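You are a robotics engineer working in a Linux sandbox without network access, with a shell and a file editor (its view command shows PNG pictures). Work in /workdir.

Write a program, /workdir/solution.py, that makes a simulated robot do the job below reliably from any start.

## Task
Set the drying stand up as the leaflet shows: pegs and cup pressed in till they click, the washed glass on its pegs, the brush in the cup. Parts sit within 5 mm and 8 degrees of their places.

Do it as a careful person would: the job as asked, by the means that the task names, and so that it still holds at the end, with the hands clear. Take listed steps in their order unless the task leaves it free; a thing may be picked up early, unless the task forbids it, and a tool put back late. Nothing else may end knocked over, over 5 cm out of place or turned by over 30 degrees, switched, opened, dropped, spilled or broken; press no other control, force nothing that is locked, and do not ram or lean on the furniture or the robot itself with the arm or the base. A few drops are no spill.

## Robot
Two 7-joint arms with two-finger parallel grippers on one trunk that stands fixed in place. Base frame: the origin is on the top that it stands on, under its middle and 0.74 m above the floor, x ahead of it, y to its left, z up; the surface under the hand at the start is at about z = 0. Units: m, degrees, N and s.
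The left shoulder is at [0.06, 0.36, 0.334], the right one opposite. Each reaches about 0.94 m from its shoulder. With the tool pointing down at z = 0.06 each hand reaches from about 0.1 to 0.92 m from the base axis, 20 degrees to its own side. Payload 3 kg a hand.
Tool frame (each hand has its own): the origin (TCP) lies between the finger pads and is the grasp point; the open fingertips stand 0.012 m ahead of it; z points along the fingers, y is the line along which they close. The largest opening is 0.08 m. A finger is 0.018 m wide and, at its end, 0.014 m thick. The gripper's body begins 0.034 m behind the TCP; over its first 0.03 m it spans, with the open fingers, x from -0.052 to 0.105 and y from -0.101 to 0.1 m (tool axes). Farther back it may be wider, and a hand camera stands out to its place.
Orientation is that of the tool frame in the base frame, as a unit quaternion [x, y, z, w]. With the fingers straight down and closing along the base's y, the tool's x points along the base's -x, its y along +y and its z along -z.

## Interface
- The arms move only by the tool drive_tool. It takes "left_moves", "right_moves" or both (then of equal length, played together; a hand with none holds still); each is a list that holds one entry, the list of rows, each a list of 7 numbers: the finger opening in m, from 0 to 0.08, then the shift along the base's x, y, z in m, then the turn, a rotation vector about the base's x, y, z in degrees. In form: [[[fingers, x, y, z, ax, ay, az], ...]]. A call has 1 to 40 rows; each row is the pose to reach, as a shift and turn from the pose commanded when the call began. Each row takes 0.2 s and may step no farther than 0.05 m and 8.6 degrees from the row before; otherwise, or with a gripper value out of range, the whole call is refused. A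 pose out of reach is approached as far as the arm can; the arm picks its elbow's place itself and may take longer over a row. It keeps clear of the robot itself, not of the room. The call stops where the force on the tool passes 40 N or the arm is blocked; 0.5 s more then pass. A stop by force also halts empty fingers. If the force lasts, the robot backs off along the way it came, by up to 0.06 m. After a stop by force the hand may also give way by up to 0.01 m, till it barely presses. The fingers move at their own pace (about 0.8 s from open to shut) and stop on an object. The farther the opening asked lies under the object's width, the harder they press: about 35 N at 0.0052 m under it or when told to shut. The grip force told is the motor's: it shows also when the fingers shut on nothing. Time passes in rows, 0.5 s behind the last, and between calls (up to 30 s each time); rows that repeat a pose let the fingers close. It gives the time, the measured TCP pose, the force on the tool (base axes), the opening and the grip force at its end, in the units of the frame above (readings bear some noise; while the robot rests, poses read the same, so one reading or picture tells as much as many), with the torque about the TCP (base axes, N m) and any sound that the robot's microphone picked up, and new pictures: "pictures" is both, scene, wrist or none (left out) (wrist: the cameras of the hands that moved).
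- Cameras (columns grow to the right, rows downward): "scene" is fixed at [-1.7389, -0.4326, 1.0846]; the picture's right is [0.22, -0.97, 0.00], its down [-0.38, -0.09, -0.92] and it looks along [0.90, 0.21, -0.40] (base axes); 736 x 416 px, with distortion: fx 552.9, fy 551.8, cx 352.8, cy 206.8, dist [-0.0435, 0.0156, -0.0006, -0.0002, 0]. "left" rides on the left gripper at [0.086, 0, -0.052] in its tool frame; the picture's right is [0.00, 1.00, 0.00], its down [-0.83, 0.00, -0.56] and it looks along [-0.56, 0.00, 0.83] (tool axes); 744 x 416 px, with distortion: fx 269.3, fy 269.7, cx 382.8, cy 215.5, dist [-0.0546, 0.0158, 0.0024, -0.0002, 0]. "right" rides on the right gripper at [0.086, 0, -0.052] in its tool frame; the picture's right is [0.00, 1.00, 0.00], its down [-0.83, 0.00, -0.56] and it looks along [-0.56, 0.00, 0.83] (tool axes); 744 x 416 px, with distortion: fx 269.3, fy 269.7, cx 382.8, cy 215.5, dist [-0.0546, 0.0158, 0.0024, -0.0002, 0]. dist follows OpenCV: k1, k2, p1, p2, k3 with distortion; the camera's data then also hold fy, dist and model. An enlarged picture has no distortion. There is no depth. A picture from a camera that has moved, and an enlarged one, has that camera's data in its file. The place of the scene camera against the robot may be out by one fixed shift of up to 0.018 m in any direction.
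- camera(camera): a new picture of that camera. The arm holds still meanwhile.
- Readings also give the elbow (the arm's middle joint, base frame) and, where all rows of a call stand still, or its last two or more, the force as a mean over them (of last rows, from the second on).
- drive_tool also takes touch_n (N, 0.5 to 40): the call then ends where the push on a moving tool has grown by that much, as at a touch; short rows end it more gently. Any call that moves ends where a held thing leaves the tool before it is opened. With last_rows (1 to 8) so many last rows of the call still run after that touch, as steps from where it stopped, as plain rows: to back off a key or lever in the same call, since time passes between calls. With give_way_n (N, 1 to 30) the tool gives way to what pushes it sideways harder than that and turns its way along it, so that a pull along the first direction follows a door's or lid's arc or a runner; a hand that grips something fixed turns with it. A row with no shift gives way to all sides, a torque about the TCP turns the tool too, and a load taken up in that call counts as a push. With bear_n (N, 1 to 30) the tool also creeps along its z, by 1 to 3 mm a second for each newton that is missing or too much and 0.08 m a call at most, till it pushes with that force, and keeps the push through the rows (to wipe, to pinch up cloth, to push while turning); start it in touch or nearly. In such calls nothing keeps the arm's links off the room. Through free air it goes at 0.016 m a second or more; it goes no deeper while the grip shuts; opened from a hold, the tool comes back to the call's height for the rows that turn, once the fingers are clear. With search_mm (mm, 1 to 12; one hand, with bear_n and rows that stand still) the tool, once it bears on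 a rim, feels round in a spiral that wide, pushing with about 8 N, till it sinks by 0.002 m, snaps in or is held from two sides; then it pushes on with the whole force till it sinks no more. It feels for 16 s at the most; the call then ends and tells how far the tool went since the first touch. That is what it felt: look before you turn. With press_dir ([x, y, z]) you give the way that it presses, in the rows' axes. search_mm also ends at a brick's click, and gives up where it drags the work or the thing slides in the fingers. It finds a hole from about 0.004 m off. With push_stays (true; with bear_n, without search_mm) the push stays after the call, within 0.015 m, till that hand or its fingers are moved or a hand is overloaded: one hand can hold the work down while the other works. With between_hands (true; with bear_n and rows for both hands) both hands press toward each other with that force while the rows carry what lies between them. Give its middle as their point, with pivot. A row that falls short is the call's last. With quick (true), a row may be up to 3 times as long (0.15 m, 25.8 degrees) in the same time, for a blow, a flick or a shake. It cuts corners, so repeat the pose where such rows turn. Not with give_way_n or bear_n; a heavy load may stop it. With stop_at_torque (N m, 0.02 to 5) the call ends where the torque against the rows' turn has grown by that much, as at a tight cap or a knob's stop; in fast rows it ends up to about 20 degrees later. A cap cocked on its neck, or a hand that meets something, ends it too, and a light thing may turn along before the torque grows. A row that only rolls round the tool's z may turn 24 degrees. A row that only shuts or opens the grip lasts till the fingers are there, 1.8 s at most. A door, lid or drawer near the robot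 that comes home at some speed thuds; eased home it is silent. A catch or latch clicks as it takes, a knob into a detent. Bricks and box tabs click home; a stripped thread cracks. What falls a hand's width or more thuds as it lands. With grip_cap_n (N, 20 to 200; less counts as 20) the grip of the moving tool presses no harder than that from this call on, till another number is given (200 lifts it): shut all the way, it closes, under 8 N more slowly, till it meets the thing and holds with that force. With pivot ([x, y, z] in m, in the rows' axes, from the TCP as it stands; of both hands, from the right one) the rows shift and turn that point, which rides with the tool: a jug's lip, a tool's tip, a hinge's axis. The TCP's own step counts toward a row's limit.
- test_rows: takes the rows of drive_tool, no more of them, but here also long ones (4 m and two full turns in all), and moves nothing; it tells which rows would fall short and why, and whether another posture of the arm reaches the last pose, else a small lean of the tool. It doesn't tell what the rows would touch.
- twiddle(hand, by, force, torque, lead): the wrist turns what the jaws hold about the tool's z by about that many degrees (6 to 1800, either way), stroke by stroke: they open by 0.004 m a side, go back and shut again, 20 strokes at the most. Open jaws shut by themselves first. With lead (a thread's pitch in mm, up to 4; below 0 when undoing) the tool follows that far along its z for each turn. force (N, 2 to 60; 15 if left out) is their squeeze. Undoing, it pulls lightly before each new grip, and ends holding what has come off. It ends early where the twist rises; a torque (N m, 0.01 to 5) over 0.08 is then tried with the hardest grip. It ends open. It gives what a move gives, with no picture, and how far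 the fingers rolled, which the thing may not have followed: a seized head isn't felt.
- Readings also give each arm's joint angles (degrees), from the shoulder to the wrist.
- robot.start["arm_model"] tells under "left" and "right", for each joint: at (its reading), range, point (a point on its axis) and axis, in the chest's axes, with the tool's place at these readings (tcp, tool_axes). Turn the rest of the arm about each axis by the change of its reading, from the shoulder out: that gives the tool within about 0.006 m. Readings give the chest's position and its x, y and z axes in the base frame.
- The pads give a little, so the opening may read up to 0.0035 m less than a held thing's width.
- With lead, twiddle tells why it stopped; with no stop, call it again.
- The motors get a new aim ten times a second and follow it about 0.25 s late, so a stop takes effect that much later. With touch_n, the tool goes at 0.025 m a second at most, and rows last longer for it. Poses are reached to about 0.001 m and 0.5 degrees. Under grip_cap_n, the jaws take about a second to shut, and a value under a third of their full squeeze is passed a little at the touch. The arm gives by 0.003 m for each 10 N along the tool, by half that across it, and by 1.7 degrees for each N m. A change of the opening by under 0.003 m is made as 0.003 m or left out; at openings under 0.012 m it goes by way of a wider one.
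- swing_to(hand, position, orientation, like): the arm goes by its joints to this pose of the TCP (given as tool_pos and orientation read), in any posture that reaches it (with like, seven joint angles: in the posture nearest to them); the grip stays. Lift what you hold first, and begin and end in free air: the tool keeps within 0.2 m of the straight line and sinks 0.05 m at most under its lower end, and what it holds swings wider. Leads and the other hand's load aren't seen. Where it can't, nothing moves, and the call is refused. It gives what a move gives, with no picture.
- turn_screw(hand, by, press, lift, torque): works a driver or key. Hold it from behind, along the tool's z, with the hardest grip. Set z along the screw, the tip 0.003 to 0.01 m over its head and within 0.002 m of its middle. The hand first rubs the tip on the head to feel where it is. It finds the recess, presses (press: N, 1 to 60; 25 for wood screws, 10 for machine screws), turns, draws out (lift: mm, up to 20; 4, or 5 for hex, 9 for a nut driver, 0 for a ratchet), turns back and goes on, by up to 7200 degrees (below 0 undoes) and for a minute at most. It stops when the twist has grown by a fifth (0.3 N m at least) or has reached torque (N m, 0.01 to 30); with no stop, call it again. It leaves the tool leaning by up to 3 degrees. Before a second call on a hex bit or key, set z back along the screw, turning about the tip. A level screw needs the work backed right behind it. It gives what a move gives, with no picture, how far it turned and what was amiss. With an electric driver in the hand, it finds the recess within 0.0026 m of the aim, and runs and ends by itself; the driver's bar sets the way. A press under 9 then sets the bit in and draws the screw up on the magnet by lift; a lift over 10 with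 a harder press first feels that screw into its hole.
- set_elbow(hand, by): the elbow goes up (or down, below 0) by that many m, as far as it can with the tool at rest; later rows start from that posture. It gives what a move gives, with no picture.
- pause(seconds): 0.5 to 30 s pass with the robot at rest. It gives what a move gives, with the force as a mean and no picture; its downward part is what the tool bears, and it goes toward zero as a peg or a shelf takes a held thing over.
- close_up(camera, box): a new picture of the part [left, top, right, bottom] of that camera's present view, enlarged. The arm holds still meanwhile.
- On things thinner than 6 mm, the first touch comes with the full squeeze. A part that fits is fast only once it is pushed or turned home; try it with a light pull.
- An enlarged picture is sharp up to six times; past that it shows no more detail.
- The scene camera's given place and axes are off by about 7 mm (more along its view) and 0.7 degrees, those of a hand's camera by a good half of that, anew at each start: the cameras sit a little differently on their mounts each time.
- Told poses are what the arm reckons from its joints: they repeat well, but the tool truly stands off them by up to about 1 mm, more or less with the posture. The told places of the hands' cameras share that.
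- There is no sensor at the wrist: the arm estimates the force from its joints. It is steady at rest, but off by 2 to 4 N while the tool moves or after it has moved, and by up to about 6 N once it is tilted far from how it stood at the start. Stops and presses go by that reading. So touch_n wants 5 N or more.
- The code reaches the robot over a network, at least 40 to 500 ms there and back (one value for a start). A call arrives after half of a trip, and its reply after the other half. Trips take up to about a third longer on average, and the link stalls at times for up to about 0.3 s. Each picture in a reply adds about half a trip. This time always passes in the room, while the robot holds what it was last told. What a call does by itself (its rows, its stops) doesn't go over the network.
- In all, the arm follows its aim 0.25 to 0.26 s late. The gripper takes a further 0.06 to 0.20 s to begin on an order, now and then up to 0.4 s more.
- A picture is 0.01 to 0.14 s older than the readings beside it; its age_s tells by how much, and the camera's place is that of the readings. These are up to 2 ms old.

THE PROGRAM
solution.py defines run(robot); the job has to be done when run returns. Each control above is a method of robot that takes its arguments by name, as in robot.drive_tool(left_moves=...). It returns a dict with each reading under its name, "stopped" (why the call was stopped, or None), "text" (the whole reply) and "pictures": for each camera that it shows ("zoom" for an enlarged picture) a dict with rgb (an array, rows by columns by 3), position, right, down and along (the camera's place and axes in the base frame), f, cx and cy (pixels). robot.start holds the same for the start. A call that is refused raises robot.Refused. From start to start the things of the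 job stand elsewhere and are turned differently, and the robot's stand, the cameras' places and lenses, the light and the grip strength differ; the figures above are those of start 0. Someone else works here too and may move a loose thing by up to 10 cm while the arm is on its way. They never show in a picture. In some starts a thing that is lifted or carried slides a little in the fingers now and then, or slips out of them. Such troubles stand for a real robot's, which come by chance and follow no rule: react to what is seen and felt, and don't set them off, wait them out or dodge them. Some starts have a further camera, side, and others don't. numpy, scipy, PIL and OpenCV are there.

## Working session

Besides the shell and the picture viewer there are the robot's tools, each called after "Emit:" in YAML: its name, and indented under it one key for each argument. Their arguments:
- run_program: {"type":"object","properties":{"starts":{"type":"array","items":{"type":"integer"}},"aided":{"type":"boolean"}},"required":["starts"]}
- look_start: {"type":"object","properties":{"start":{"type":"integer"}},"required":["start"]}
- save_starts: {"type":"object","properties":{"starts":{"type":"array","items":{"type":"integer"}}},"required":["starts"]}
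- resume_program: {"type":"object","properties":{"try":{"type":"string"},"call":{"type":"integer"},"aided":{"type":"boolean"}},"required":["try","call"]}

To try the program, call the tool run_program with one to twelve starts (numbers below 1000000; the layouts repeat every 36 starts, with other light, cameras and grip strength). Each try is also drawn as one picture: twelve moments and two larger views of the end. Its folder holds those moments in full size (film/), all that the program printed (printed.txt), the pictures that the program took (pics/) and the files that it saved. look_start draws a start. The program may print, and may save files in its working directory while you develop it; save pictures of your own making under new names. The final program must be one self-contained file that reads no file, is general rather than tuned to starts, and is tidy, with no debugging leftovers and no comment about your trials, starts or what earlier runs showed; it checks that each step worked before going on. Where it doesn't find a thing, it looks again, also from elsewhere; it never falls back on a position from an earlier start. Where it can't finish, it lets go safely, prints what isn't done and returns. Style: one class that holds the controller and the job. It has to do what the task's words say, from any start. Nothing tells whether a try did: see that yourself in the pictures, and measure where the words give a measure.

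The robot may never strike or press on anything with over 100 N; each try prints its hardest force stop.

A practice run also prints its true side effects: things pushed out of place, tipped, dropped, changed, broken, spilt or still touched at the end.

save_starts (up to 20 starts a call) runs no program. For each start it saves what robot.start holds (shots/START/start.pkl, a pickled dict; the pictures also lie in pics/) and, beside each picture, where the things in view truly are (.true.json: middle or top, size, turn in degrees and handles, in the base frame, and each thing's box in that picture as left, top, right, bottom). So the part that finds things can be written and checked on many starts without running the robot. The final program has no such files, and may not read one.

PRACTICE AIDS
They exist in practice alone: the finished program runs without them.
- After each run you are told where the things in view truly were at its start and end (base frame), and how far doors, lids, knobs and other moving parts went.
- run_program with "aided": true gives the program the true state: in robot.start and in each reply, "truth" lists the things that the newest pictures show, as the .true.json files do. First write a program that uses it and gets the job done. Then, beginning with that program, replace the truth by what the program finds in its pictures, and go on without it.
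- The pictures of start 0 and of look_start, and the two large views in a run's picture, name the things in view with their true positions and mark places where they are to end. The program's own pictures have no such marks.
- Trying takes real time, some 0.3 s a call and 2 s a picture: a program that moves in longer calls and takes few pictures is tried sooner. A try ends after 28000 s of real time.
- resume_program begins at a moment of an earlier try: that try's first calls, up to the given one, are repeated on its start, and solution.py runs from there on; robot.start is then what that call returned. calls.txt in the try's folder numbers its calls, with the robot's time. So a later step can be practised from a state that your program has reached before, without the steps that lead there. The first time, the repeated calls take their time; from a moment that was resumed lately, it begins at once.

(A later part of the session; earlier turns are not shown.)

Emit:
run_program:
  starts: [100,101,102,103,104,105,106,107,108,109,110,111]

```text
start 100: the program ran to its end; ended at 671 s after 365 calls; force stops 0; side effects: none; picture: runs/030_start100/film.png
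truly, at the start (base frame, m): green glass downstem middle [0.228, -0.214, 0.057], turned 102.0 degrees; blue glass mouth tube middle [0.298, -0.237, 0.054], turned 128.0 degrees; orange glass bowl middle [0.214, -0.332, 0.035], turned 42.0 degrees; purple glass reducer middle [0.496, -0.248, 0.036], turned -138.0 degrees; pink glass bowl middle [0.395, -0.227, 0.034], turned 82.0 degrees; red stem brush middle [0.275, -0.188, 0.075], turned -90.0 degrees; long white peg middle [0.342, 0.407, 0.013], turned -169.0 degrees; long white peg middle [0.217, 0.244, 0.017], turned 82.0 degrees; short yellow peg middle [0.223, 0.085, 0.03], turned -108.0 degrees; short yellow peg middle [0.32, 0.327, 0.03], turned 91.0 degrees; short yellow peg middle [0.255, 0.154, 0.025], turned -51.0 degrees; black brush cup middle [0.437, 0.269, 0.024], turned -41.0 degrees; drying stand leaflet middle [0.622, 0.002, 0.144], turned -90.0 degrees; blue work board middle [0.465, 0.002, 0.021], turned -90.0 degrees
truly, at the end (base frame, m): green glass downstem middle [0.389, 0.077, 0.087], turned 116.0 degrees; blue glass mouth tube middle [0.387, -0.073, 0.084], turned 128.0 degrees; orange glass bowl middle [0.32, 0.076, 0.065], turned 121.0 degrees; purple glass reducer middle [0.321, 0.001, 0.066], turned 159.0 degrees; pink glass bowl middle [0.32, -0.074, 0.064], turned -127.0 degrees; red stem brush middle [0.389, 0.002, 0.099], turned -38.0 degrees; long white peg middle [0.389, 0.077, 0.066], turned 13.0 degrees; long white peg middle [0.388, -0.073, 0.066], turned 120.0 degrees; short yellow peg middle [0.321, 0.077, 0.048], turned 60.0 degrees; short yellow peg middle [0.32, 0.002, 0.048], turned 83.0 degrees; short yellow peg middle [0.32, -0.073, 0.048], turned 83.0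 degrees; black brush cup middle [0.388, 0.002, 0.048], turned 29.0 degrees

start 101: the program ran to its end; ended at 640 s after 354 calls; force stops 0; side effects: none; picture: runs/030_start101/film.png
truly, at the start (base frame, m): green glass downstem middle [0.487, -0.386, 0.057], turned 23.0 degrees; blue glass mouth tube middle [0.524, -0.444, 0.054], turned 70.0 degrees; orange glass bowl middle [0.297, -0.374, 0.035], turned 57.0 degrees; purple glass reducer middle [0.384, -0.495, 0.012], turned 180.0 degrees; red stem brush middle [0.275, -0.288, 0.075], turned -90.0 degrees; long white peg middle [0.375, 0.29, 0.017], turned -18.0 degrees; long white peg middle [0.444, 0.102, 0.024], turned 149.0 degrees; short yellow peg middle [0.221, 0.057, 0.03], turned -175.0 degrees; short yellow peg middle [0.443, 0.253, 0.03], turned 172.0 degrees; short yellow peg middle [0.313, 0.199, 0.035], turned -90.0 degrees; black brush cup middle [0.328, -0.245, 0.024], turned 101.0 degrees; drying stand leaflet middle [0.622, -0.098, 0.144], turned -90.0 degrees; blue work board middle [0.465, -0.098, 0.021], turned -90.0 degrees; slate drying base middle [0.355, -0.098, 0.021], turned -90.0 degrees
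truly, at the end (base frame, m): green glass downstem middle [0.389, -0.022, 0.087], turned 69.0 degrees; blue glass mouth tube middle [0.389, -0.173, 0.084], turned 146.0 degrees; orange glass bowl middle [0.321, -0.023, 0.065], turned -97.0 degrees; purple glass reducer middle [0.321, -0.098, 0.066], turned 52.0 degrees; pink glass bowl middle [0.321, -0.173, 0.064], turned 56.0 degrees; red stem brush middle [0.389, -0.098, 0.099], turned -46.0 degrees; long white peg middle [0.389, -0.023, 0.065], turned -6.0 degrees; long white peg middle [0.389, -0.173, 0.066], turned 165.0 degrees; short yellow peg middle [0.321, -0.173, 0.048], turned 153.0 degrees; short yellow peg middle [0.321, -0.098, 0.048], turned -180.0 degrees; short yellow peg middle [0.321, -0.023, 0.047], turned -47.0 degrees; black brush cup middle [0.389, -0.098, 0.048], turned 130.0 degrees

start 102: the program ran to its end; ended at 780 s after 399 calls; force stops 0; side effects: none; picture: runs/030_start102/film.png
truly, at the start (base frame, m): green glass downstem middle [0.424, -0.159, 0.057], turned -90.0 degrees; blue glass mouth tube middle [0.159, -0.235, 0.012], turned 71.0 degrees; orange glass bowl middle [0.42, -0.319, 0.035], turned 17.0 degrees; purple glass reducer middle [0.333, -0.194, 0.036], turned 123.0 degrees; pink glass bowl middle [0.532, -0.371, 0.028], turned -106.0 degrees; red stem brush middle [0.275, -0.188, 0.075], turned -90.0 degrees; long white peg middle [0.293, 0.173, 0.024], turned 163.0 degrees; long white peg middle [0.46, 0.149, 0.024], turned 36.0 degrees; short yellow peg middle [0.392, 0.233, 0.03], turned 80.0 degrees; short yellow peg middle [0.167, 0.272, 0.014], turned -82.0 degrees; short yellow peg middle [0.351, 0.349, 0.03], turned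 -93.0 degrees; black brush cup middle [0.305, 0.372, 0.019], turned -8.0 degrees; drying stand leaflet middle [0.622, 0.002, 0.144], turned -90.0 degrees; blue work board middle [0.465, 0.002, 0.021], turned -90.0 degrees; slate drying base middle [0.355, 0.002, 0.021], turned -90.0 degrees
truly, at the end (base frame, m): green glass downstem middle [0.389, 0.076, 0.087], turned -66.0 degrees; blue glass mouth tube middle [0.389, -0.073, 0.084], turned 142.0 degrees; orange glass bowl middle [0.321, 0.077, 0.065], turned 168.0 degrees; purple glass reducer middle [0.321, 0.003, 0.066], turned -116.0 degrees; pink glass bowl middle [0.321, -0.072, 0.064], turned 29.0 degrees; red stem brush middle [0.389, 0.001, 0.099], turned -61.0 degrees; long white peg middle [0.389, 0.077, 0.066], turned 135.0 degrees; long white peg middle [0.389, -0.073, 0.066], turned 90.0 degrees; short yellow peg middle [0.321, 0.077, 0.047], turned 7.0 degrees; short yellow peg middle [0.321, -0.073, 0.048], turned 123.0 degrees; short yellow peg middle [0.321, 0.002, 0.047], turned 2.0 degrees; black brush cup middle [0.389, 0.002, 0.048], turned 20.0 degrees

start 103: the program ran to its end; ended at 709 s after 322 calls; force stops 0; side effects: none; picture: runs/030_start103/film.png
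truly, at the start (base frame, m): green glass downstem middle [0.224, -0.352, 0.057], turned 74.0 degrees; blue glass mouth tube middle [0.324, -0.161, 0.054], turned -59.0 degrees; orange glass bowl middle [0.56, -0.259, 0.035], turned 122.0 degrees; purple glass reducer middle [0.525, -0.315, 0.036], turned 39.0 degrees; pink glass bowl middle [0.218, -0.156, 0.034], turned 42.0 degrees; red stem brush middle [0.275, -0.188, 0.075], turned -90.0 degrees; long white peg middle [0.479, 0.373, 0.017], turned 52.0 degrees; long white peg middle [0.2, 0.176, 0.019], turned -85.0 degrees; short yellow peg middle [0.419, 0.288, 0.03], turned 21.0 degrees; short yellow peg middle [0.428, 0.161, 0.03], turned -147.0 degrees; short yellow peg middle [0.237, 0.324, 0.025], turned -139.0 degrees; black brush cup middle [0.162, -0.031, 0.013], turned 8.0 degrees; drying stand leaflet middle [0.622, 0.002, 0.144], turned -90.0 degrees; blue work board middle [0.465, 0.002, 0.021], turned -90.0 degrees; slate drying base middle [0.355, 0.002, 0.021], turned -90.0 degrees
truly, at the end (base frame, m): green glass downstem middle [0.388, 0.077, 0.087], turned 74.0 degrees; blue glass mouth tube middle [0.386, -0.073, 0.084], turned -59.0 degrees; orange glass bowl middle [0.32, 0.076, 0.065], turned 106.0 degrees; purple glass reducer middle [0.319, 0.001, 0.066], turned -22.0 degrees; pink glass bowl middle [0.319, -0.073, 0.064], turned -19.0 degrees; red stem brush middle [0.387, 0.001, 0.099], turned -61.0 degrees; long white peg middle [0.388, -0.073, 0.066], turned -6.0 degrees; long white peg middle [0.388, 0.077, 0.066], turned 134.0 degrees; short yellow peg middle [0.32, 0.002, 0.048], turned 135.0 degrees; short yellow peg middle [0.32, 0.077, 0.048], turned 0.0 degrees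; short yellow peg middle [0.32, -0.073, 0.048], turned -38.0 degrees; black brush cup middle [0.388, 0.002, 0.048], turned -86.0 degrees

start 104: the program ran to its end; ended at 701 s after 369 calls; force stops 0; side effects: none; picture: runs/030_start104/film.png
truly, at the start (base frame, m): green glass downstem middle [0.451, -0.251, 0.057], turned -147.0 degrees; blue glass mouth tube middle [0.354, -0.418, 0.054], turned -66.0 degrees; orange glass bowl middle [0.537, -0.41, 0.035], turned -170.0 degrees; purple glass reducer middle [0.311, -0.332, 0.036], turned 13.0 degrees; pink glass bowl middle [0.223, -0.401, 0.034], turned 104.0 degrees; red stem brush middle [0.275, -0.288, 0.075], turned -90.0 degrees; long white peg middle [0.416, 0.143, 0.024], turned 133.0 degrees; long white peg middle [0.479, -0.012, 0.024], turned 140.0 degrees; short yellow peg middle [0.241, 0.106, 0.03], turned -141.0 degrees; short yellow peg middle [0.371, 0.301, 0.019], turned 8.0 degrees; short yellow peg middle [0.408, 0.063, 0.03], turned -12.0 degrees; black brush cup middle [0.472, -0.112, 0.024], turned 179.0 degrees; drying stand leaflet middle [0.622, -0.098, 0.144], turned -90.0 degrees; blue work board middle [0.465, -0.098, 0.021], turned -90.0 degrees; slate drying base middle [0.355, -0.098, 0.021], turned -90.0 degrees
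truly, at the end (base frame, m): green glass downstem middle [0.389, -0.024, 0.087], turned -99.0 degrees; blue glass mouth tube middle [0.387, -0.174, 0.084], turned -57.0 degrees; orange glass bowl middle [0.322, -0.024, 0.065], turned 160.0 degrees; purple glass reducer middle [0.32, -0.098, 0.066], turned -167.0 degrees; pink glass bowl middle [0.322, -0.174, 0.064], turned -38.0 degrees; red stem brush middle [0.389, -0.098, 0.099], turned -46.0 degrees; long white peg middle [0.389, -0.023, 0.066], turned -169.0 degrees; long white peg middle [0.389, -0.173, 0.065], turned 135.0 degrees; short yellow peg middle [0.321, -0.098, 0.047], turned 76.0 degrees; short yellow peg middle [0.321, -0.023, 0.048], turned 29.0 degrees; short yellow peg middle [0.321, -0.173, 0.048], turned -136.0 degrees; black brush cup middle [0.389, -0.098, 0.048], turned 149.0 degrees

start 105: the program ran to its end; ended at 790 s after 357 calls; force stops 0; side effects: none; picture: runs/030_start105/film.png
truly, at the start (base frame, m): green glass downstem middle [0.448, -0.161, 0.057], turned 81.0 degrees; blue glass mouth tube middle [0.27, -0.248, 0.054], turned -40.0 degrees; orange glass bowl middle [0.294, -0.151, 0.035], turned -90.0 degrees; purple glass reducer middle [0.388, -0.048, 0.036], turned -131.0 degrees; pink glass bowl middle [0.239, -0.177, 0.034], turned 47.0 degrees; red stem brush middle [0.275, -0.088, 0.075], turned -90.0 degrees; long white peg middle [0.251, 0.225, 0.024], turned 112.0 degrees; long white peg middle [0.293, 0.35, 0.024], turned -150.0 degrees; short yellow peg middle [0.353, 0.536, 0.019], turned -130.0 degrees; short yellow peg middle [0.484, 0.011, 0.03], turned -63.0 degrees; short yellow peg middle [0.4, 0.32, 0.03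], turned -174.0 degrees; black brush cup middle [0.486, 0.161, 0.024], turned -180.0 degrees; drying stand leaflet middle [0.622, 0.102, 0.144], turned -90.0 degrees; blue work board middle [0.465, 0.102, 0.021], turned -90.0 degrees; slate drying base middle [0.355, 0.102, 0.021], turned -90.0 degrees
truly, at the end (base frame, m): green glass downstem middle [0.389, 0.177, 0.087], turned -23.0 degrees; blue glass mouth tube middle [0.389, 0.027, 0.084], turned -40.0 degrees; orange glass bowl middle [0.32, 0.178, 0.065], turned 1.0 degrees; purple glass reducer middle [0.322, 0.102, 0.066], turned 153.0 degrees; pink glass bowl middle [0.322, 0.026, 0.063], turned -178.0 degrees; red stem brush middle [0.39, 0.101, 0.099], turned -31.0 degrees; long white peg middle [0.389, 0.177, 0.066], turned -149.0 degrees; long white peg middle [0.389, 0.027, 0.066], turned 37.0 degrees; short yellow peg middle [0.321, 0.177, 0.048], turned -45.0 degrees; short yellow peg middle [0.321, 0.102, 0.048], turned 15.0 degrees; short yellow peg middle [0.321, 0.027, 0.047], turned 76.0 degrees; black brush cup middle [0.389, 0.102, 0.048], turned 165.0 degrees

start 106: the program ran to its end; ended at 790 s after 369 calls; force stops 0; side effects: none; picture: runs/030_start106/film.png
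truly, at the start (base frame, m): green glass downstem middle [0.496, -0.26, 0.057], turned -99.0 degrees; blue glass mouth tube middle [0.357, -0.433, 0.054], turned 124.0 degrees; orange glass bowl middle [0.282, -0.52, 0.012], turned -161.0 degrees; purple glass reducer middle [0.415, -0.303, 0.036], turned -69.0 degrees; pink glass bowl middle [0.545, -0.411, 0.034], turned 29.0 degrees; red stem brush middle [0.275, -0.288, 0.075], turned -90.0 degrees; long white peg middle [0.245, 0.265, 0.017], turned 57.0 degrees; long white peg middle [0.472, -0.176, 0.024], turned 139.0 degrees; short yellow peg middle [0.179, -0.072, 0.019], turned -169.0 degrees; short yellow peg middle [0.341, 0.084, 0.03], turned 57.0 degrees; short yellow peg middle [0.469, 0.144, 0.03], turned 87.0 degrees; black brush cup middle [0.216, 0.08, 0.024], turned -124.0 degrees; drying stand leaflet middle [0.622, -0.098, 0.144], turned -90.0 degrees; blue work board middle [0.465, -0.098, 0.021], turned -90.0 degrees; slate drying base middle [0.355, -0.098, 0.021], turned -90.0 degrees
truly, at the end (base frame, m): green glass downstem middle [0.388, -0.023, 0.087], turned -8.0 degrees; blue glass mouth tube middle [0.389, -0.173, 0.084], turned 154.0 degrees; orange glass bowl middle [0.32, -0.023, 0.065], turned -23.0 degrees; purple glass reducer middle [0.32, -0.099, 0.066], turned 66.0 degrees; pink glass bowl middle [0.319, -0.173, 0.063], turned 103.0 degrees; red stem brush middle [0.388, -0.098, 0.099], turned -45.0 degrees; long white peg middle [0.388, -0.173, 0.066], turned 144.0 degrees; long white peg middle [0.388, -0.023, 0.066], turned 174.0 degrees; short yellow peg middle [0.32, -0.173, 0.047], turned -54.0 degrees; short yellow peg middle [0.32, -0.023, 0.048], turned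 30.0 degrees; short yellow peg middle [0.32, -0.098, 0.048], turned 105.0 degrees; black brush cup middle [0.388, -0.098, 0.048], turned 156.0 degrees

start 107: the program ran to its end; ended at 763 s after 359 calls; force stops 0; side effects: none; picture: runs/030_start107/film.png
truly, at the start (base frame, m): green glass downstem middle [0.401, -0.351, 0.057], turned -161.0 degrees; blue glass mouth tube middle [0.518, -0.428, 0.054], turned 79.0 degrees; orange glass bowl middle [0.442, -0.409, 0.035], turned 12.0 degrees; purple glass reducer middle [0.463, -0.312, 0.036], turned 36.0 degrees; pink glass bowl middle [0.319, -0.474, 0.027], turned -19.0 degrees; red stem brush middle [0.275, -0.288, 0.075], turned -90.0 degrees; long white peg middle [0.332, 0.287, 0.013], turned 72.0 degrees; long white peg middle [0.343, 0.146, 0.024], turned -31.0 degrees; short yellow peg middle [0.193, 0.228, 0.019], turned 141.0 degrees; short yellow peg middle [0.235, 0.146, 0.03], turned 139.0 degrees; short yellow peg middle [0.203, 0.012, 0.03], turned -111.0 degrees; black brush cup middle [0.438, 0.292, 0.013], turned 40.0 degrees; drying stand leaflet middle [0.622, -0.098, 0.144], turned -90.0 degrees; blue work board middle [0.465, -0.098, 0.021], turned -90.0 degrees
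truly, at the end (base frame, m): green glass downstem middle [0.39, -0.024, 0.087], turned -100.0 degrees; blue glass mouth tube middle [0.389, -0.173, 0.084], turned 123.0 degrees; orange glass bowl middle [0.321, -0.023, 0.065], turned -32.0 degrees; purple glass reducer middle [0.32, -0.098, 0.066], turned 5.0 degrees; pink glass bowl middle [0.319, -0.173, 0.064], turned -173.0 degrees; red stem brush middle [0.389, -0.098, 0.099], turned -46.0 degrees; long white peg middle [0.389, -0.173, 0.066], turned -35.0 degrees; long white peg middle [0.389, -0.023, 0.066], turned -1.0 degrees; short yellow peg middle [0.321, -0.173, 0.048], turned -108.0 degrees; short yellow peg middle [0.321, -0.098, 0.047], turned 166.0 degrees; short yellow peg middle [0.321, -0.023, 0.048], turned 60.0 degrees; black brush cup middle [0.389, -0.098, 0.048], turned 1.0 degrees

start 108: the program ran to its end; ended at 644 s after 333 calls; force stops 0; side effects: none; picture: runs/030_start108/film.png
truly, at the start (base frame, m): green glass downstem middle [0.391, -0.246, 0.057], turned 154.0 degrees; blue glass mouth tube middle [0.443, -0.285, 0.054], turned -130.0 degrees; orange glass bowl middle [0.281, -0.226, 0.035], turned -143.0 degrees; purple glass reducer middle [0.355, -0.181, 0.036], turned 125.0 degrees; pink glass bowl middle [0.322, -0.103, 0.034], turned -130.0 degrees; red stem brush middle [0.225, -0.138, 0.075], turned -90.0 degrees; long white peg middle [0.258, 0.292, 0.024], turned -178.0 degrees; long white peg middle [0.288, 0.419, 0.017], turned 46.0 degrees; short yellow peg middle [0.158, 0.169, 0.03], turned -96.0 degrees; short yellow peg middle [0.177, 0.066, 0.03], turned -85.0 degrees; short yellow peg middle [0.426, 0.44, 0.019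], turned -25.0 degrees; black brush cup middle [0.133, 0.213, 0.013], turned 19.0 degrees; drying stand leaflet middle [0.572, 0.052, 0.144], turned -90.0 degrees; blue work board middle [0.415, 0.052, 0.021], turned -90.0 degrees
truly, at the end (base frame, m): green glass downstem middle [0.339, 0.127, 0.087], turned -72.0 degrees; blue glass mouth tube middle [0.337, -0.023, 0.084], turned -130.0 degrees; orange glass bowl middle [0.27, 0.127, 0.065], turned -54.0 degrees; purple glass reducer middle [0.271, 0.052, 0.066], turned -113.0 degrees; pink glass bowl middle [0.27, -0.023, 0.063], turned 51.0 degrees; red stem brush middle [0.337, 0.053, 0.099], turned -29.0 degrees; long white peg middle [0.338, -0.023, 0.066], turned 141.0 degrees; long white peg middle [0.338, 0.127, 0.066], turned 98.0 degrees; short yellow peg middle [0.27, -0.023, 0.047], turned 61.0 degrees; short yellow peg middle [0.27, 0.052, 0.047], turned 76.0 degrees; short yellow peg middle [0.27, 0.127, 0.048], turned 36.0 degrees; black brush cup middle [0.338, 0.052, 0.048], turned 10.0 degrees

start 109: the program ran to its end; ended at 717 s after 336 calls; force stops 0; side effects: none; picture: runs/030_start109/film.png
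truly, at the start (base frame, m): green glass downstem middle [0.447, -0.293, 0.057], turned 121.0 degrees; blue glass mouth tube middle [0.495, -0.128, 0.054], turned -96.0 degrees; orange glass bowl middle [0.383, -0.252, 0.035], turned 100.0 degrees; purple glass reducer middle [0.161, -0.218, 0.012], turned 93.0 degrees; pink glass bowl middle [0.217, -0.195, 0.034], turned 91.0 degrees; red stem brush middle [0.275, -0.188, 0.075], turned -90.0 degrees; long white peg middle [0.447, 0.233, 0.024], turned 106.0 degrees; long white peg middle [0.402, 0.31, 0.024], turned -145.0 degrees; short yellow peg middle [0.332, 0.262, 0.03], turned -86.0 degrees; short yellow peg middle [0.149, 0.186, 0.024], turned 87.0 degrees; short yellow peg middle [0.468, 0.391, 0.019], turned -169.0 degrees; black brush cup middle [0.219, 0.291, 0.024], turned 100.0 degrees; drying stand leaflet middle [0.622, 0.002, 0.144], turned -90.0 degrees; blue work board middle [0.465, 0.002, 0.021], turned -90.0 degrees; slate drying base middle [0.355, 0.002, 0.021], turned -90.0 degrees
truly, at the end (base frame, m): green glass downstem middle [0.388, 0.076, 0.087], turned -165.0 degrees; blue glass mouth tube middle [0.388, -0.073, 0.084], turned -52.0 degrees; orange glass bowl middle [0.321, 0.076, 0.065], turned -115.0 degrees; purple glass reducer middle [0.319, 0.002, 0.066], turned 156.0 degrees; pink glass bowl middle [0.32, -0.073, 0.064], turned -89.0 degrees; red stem brush middle [0.388, 0.001, 0.099], turned -60.0 degrees; long white peg middle [0.388, 0.077, 0.066], turned 4.0 degrees; long white peg middle [0.388, -0.073, 0.066], turned 45.0 degrees; short yellow peg middle [0.32, 0.077, 0.048], turned 151.0 degrees; short yellow peg middle [0.32, -0.073, 0.048], turned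 -42.0 degrees; short yellow peg middle [0.32, 0.002, 0.047], turned 137.0 degrees; black brush cup middle [0.388, 0.002, 0.048], turned 30.0 degrees

start 110: the program ran to its end; ended at 692 s after 364 calls; force stops 0; side effects: none; picture: runs/030_start110/film.png
truly, at the start (base frame, m): green glass downstem middle [0.25, -0.237, 0.057], turned -1.0 degrees; blue glass mouth tube middle [0.358, -0.222, 0.054], turned -30.0 degrees; orange glass bowl middle [0.515, -0.35, 0.035], turned -115.0 degrees; purple glass reducer middle [0.45, -0.388, 0.012], turned -2.0 degrees; pink glass bowl middle [0.224, -0.31, 0.034], turned -17.0 degrees; red stem brush middle [0.275, -0.188, 0.075], turned -90.0 degrees; long white peg middle [0.453, 0.167, 0.024], turned 23.0 degrees; long white peg middle [0.484, 0.046, 0.026], turned 65.0 degrees; short yellow peg middle [0.344, 0.378, 0.014], turned -81.0 degrees; short yellow peg middle [0.253, 0.361, 0.03], turned -118.0 degrees; short yellow peg middle [0.206, 0.273, 0.019], turned 93.0 degrees; black brush cup middle [0.411, 0.394, 0.013], turned -102.0 degrees; drying stand leaflet middle [0.622, 0.002, 0.144], turned -90.0 degrees; blue work board middle [0.465, 0.002, 0.021], turned -90.0 degrees; slate drying base middle [0.355, 0.002, 0.021], turned -90.0 degrees
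truly, at the end (base frame, m): green glass downstem middle [0.389, 0.077, 0.087], turned 45.0 degrees; blue glass mouth tube middle [0.39, -0.072, 0.084], turned 151.0 degrees; orange glass bowl middle [0.32, 0.077, 0.065], turned -158.0 degrees; purple glass reducer middle [0.321, 0.002, 0.066], turned -128.0 degrees; pink glass bowl middle [0.321, -0.074, 0.064], turned -177.0 degrees; red stem brush middle [0.389, 0.002, 0.099], turned -61.0 degrees; long white peg middle [0.389, -0.073, 0.066], turned 57.0 degrees; long white peg middle [0.389, 0.077, 0.066], turned 33.0 degrees; short yellow peg middle [0.321, 0.002, 0.048], turned -53.0 degrees; short yellow peg middle [0.321, 0.077, 0.048], turned 123.0 degrees; short yellow peg middle [0.321, -0.073, 0.048], turned 135.0 degrees; black brush cup middle [0.389, 0.002, 0.048], turned 21.0 degrees

start 111: the program ran to its end; ended at 709 s after 377 calls; force stops 0; side effects: none; picture: runs/030_start111/film.png
truly, at the start (base frame, m): green glass downstem middle [0.283, -0.343, 0.057], turned 80.0 degrees; blue glass mouth tube middle [0.18, -0.249, 0.054], turned 31.0 degrees; orange glass bowl middle [0.439, -0.325, 0.035], turned 97.0 degrees; purple glass reducer middle [0.358, -0.387, 0.036], turned -9.0 degrees; pink glass bowl middle [0.434, -0.387, 0.034], turned 15.0 degrees; red stem brush middle [0.225, -0.238, 0.075], turned -90.0 degrees; long white peg middle [0.424, 0.33, 0.017], turned 51.0 degrees; long white peg middle [0.323, 0.316, 0.017], turned 44.0 degrees; short yellow peg middle [0.434, -0.013, 0.03], turned 153.0 degrees; short yellow peg middle [0.287, 0.164, 0.03], turned -117.0 degrees; short yellow peg middle [0.43, 0.063, 0.03], turned -176.0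 degrees; black brush cup middle [0.129, 0.214, 0.013], turned -20.0 degrees; drying stand leaflet middle [0.572, -0.048, 0.144], turned -90.0 degrees; blue work board middle [0.415, -0.048, 0.021], turned -90.0 degrees; slate drying base middle [0.305, -0.048, 0.021], turned -90.0 degrees
truly, at the end (base frame, m): green glass downstem middle [0.339, 0.027, 0.087], turned -69.0 degrees; blue glass mouth tube middle [0.339, -0.123, 0.084], turned -117.0 degrees; orange glass bowl middle [0.271, 0.028, 0.065], turned 53.0 degrees; purple glass reducer middle [0.271, -0.048, 0.066], turned 157.0 degrees; pink glass bowl middle [0.272, -0.123, 0.064], turned 29.0 degrees; red stem brush middle [0.34, -0.048, 0.099], turned -30.0 degrees; long white peg middle [0.339, 0.027, 0.066], turned 39.0 degrees; long white peg middle [0.339, -0.123, 0.066], turned 54.0 degrees; short yellow peg middle [0.271, -0.123, 0.048], turned -176.0 degrees; short yellow peg middle [0.271, 0.027, 0.047], turned 45.0 degrees; short yellow peg middle [0.271, -0.048, 0.047], turned -179.0 degrees; black brush cup middle [0.339, -0.048, 0.048], turned 88.0 degrees
```

```bash
cd /workdir; ls; cmp solution.py final_v1.py && echo same; ls -d */ | head -50
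```

```text
dev.py
ds.py
e1.py
e2.py
e3.py
ed.py
endst.py
ex1.py
ex2.py
ex3.py
ex4.py
ex5.py
ex6.py
ex7.py
ex8.py
ex9.py
final_v1.py
kin.py
ksim.py
layouts.png
lg.py
lib.py
m1.py
mk_loads.py
mont.py
mv.py
o0.txt
o1.txt
offl.py
p.py
pics
runs
sb.sh
sets.py
shots
solution.py
src
src_018
src_019
src_020
src_021
src_022
src_024
src_027
src_029
st1.py
st2.py
st3.py
start0
state.py
t_acc.py
t_b.py
t_ba.py
t_base.py
t_c.py
t_col.py
t_cov.py
t_d.py
t_dbg.py
t_dbg2.py
t_f2.py
t_find.py
t_g.py
t_g2.py
t_g3.py
t_g4.py
t_g5.py
t_gap.py
t_gt.py
t_h.py
t_h2.py
t_i.py
t_j.py
t_k.py
t_l.py
t_m.py
t_ml.py
t_ml2.py
t_moves.py
t_n.py
t_o.py
t_p.py
t_plan.py
t_probe.py
t_probe2.py
t_r.py
t_ref.py
t_rev.py
t_rev2.py
t_ring.py
t_sh.py
t_sh2.py
t_shape.py
t_sign.py
t_sl.py
t_sl2.py
t_u.py
t_white.py
tab.py
tab.txt
tab2.py
tmp
tr.py
v.png
v2.png
viz.py
viz2.py
viz3.py
same
pics/
runs/
shots/
src/
src_018/
src_019/
src_020/
src_021/
src_022/
src_024/
src_027/
src_029/
start0/
tmp/
```

```bash
cd /workdir; ls runs | tail -20; for d in runs/030_*; do echo "== $d: calls $(wc -l < $d/calls.txt) pauses $(grep -c pause $d/calls.txt) last: $(tail -1 $d/calls.txt | cut -c1-100)"; cat $d/printed.txt | head -5; done
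```

```text
027_start49
027_start53
027_start58
028_start31
028_start33
028_start52
028_start69
029_start33
030_start100
030_start101
030_start102
030_start103
030_start104
030_start105
030_start106
030_start107
030_start108
030_start109
030_start110
030_start111
== runs/030_start100: calls 365 pauses 4 last: 365 670.9 s swing_to
== runs/030_start101: calls 350 pauses 2 last: 350 639.8 s swing_to
== runs/030_start102: calls 396 pauses 2 last: 396 780.4 s swing_to
== runs/030_start103: calls 321 pauses 0 last: 321 708.9 s swing_to
== runs/030_start104: calls 368 pauses 2 last: 368 700.5 s swing_to
== runs/030_start105: calls 357 pauses 2 last: 357 790.2 s swing_to
== runs/030_start106: calls 368 pauses 1 last: 368 790.3 s swing_to
== runs/030_start107: calls 359 pauses 1 last: 359 763.1 s swing_to
== runs/030_start108: calls 333 pauses 0 last: 333 643.6 s swing_to
== runs/030_start109: calls 335 pauses 0 last: 335 717.1 s swing_to
== runs/030_start110: calls 359 pauses 1 last: 359 691.7 s swing_to
== runs/030_start111: calls 376 pauses 1 last: 376 708.7 s swing_to
```

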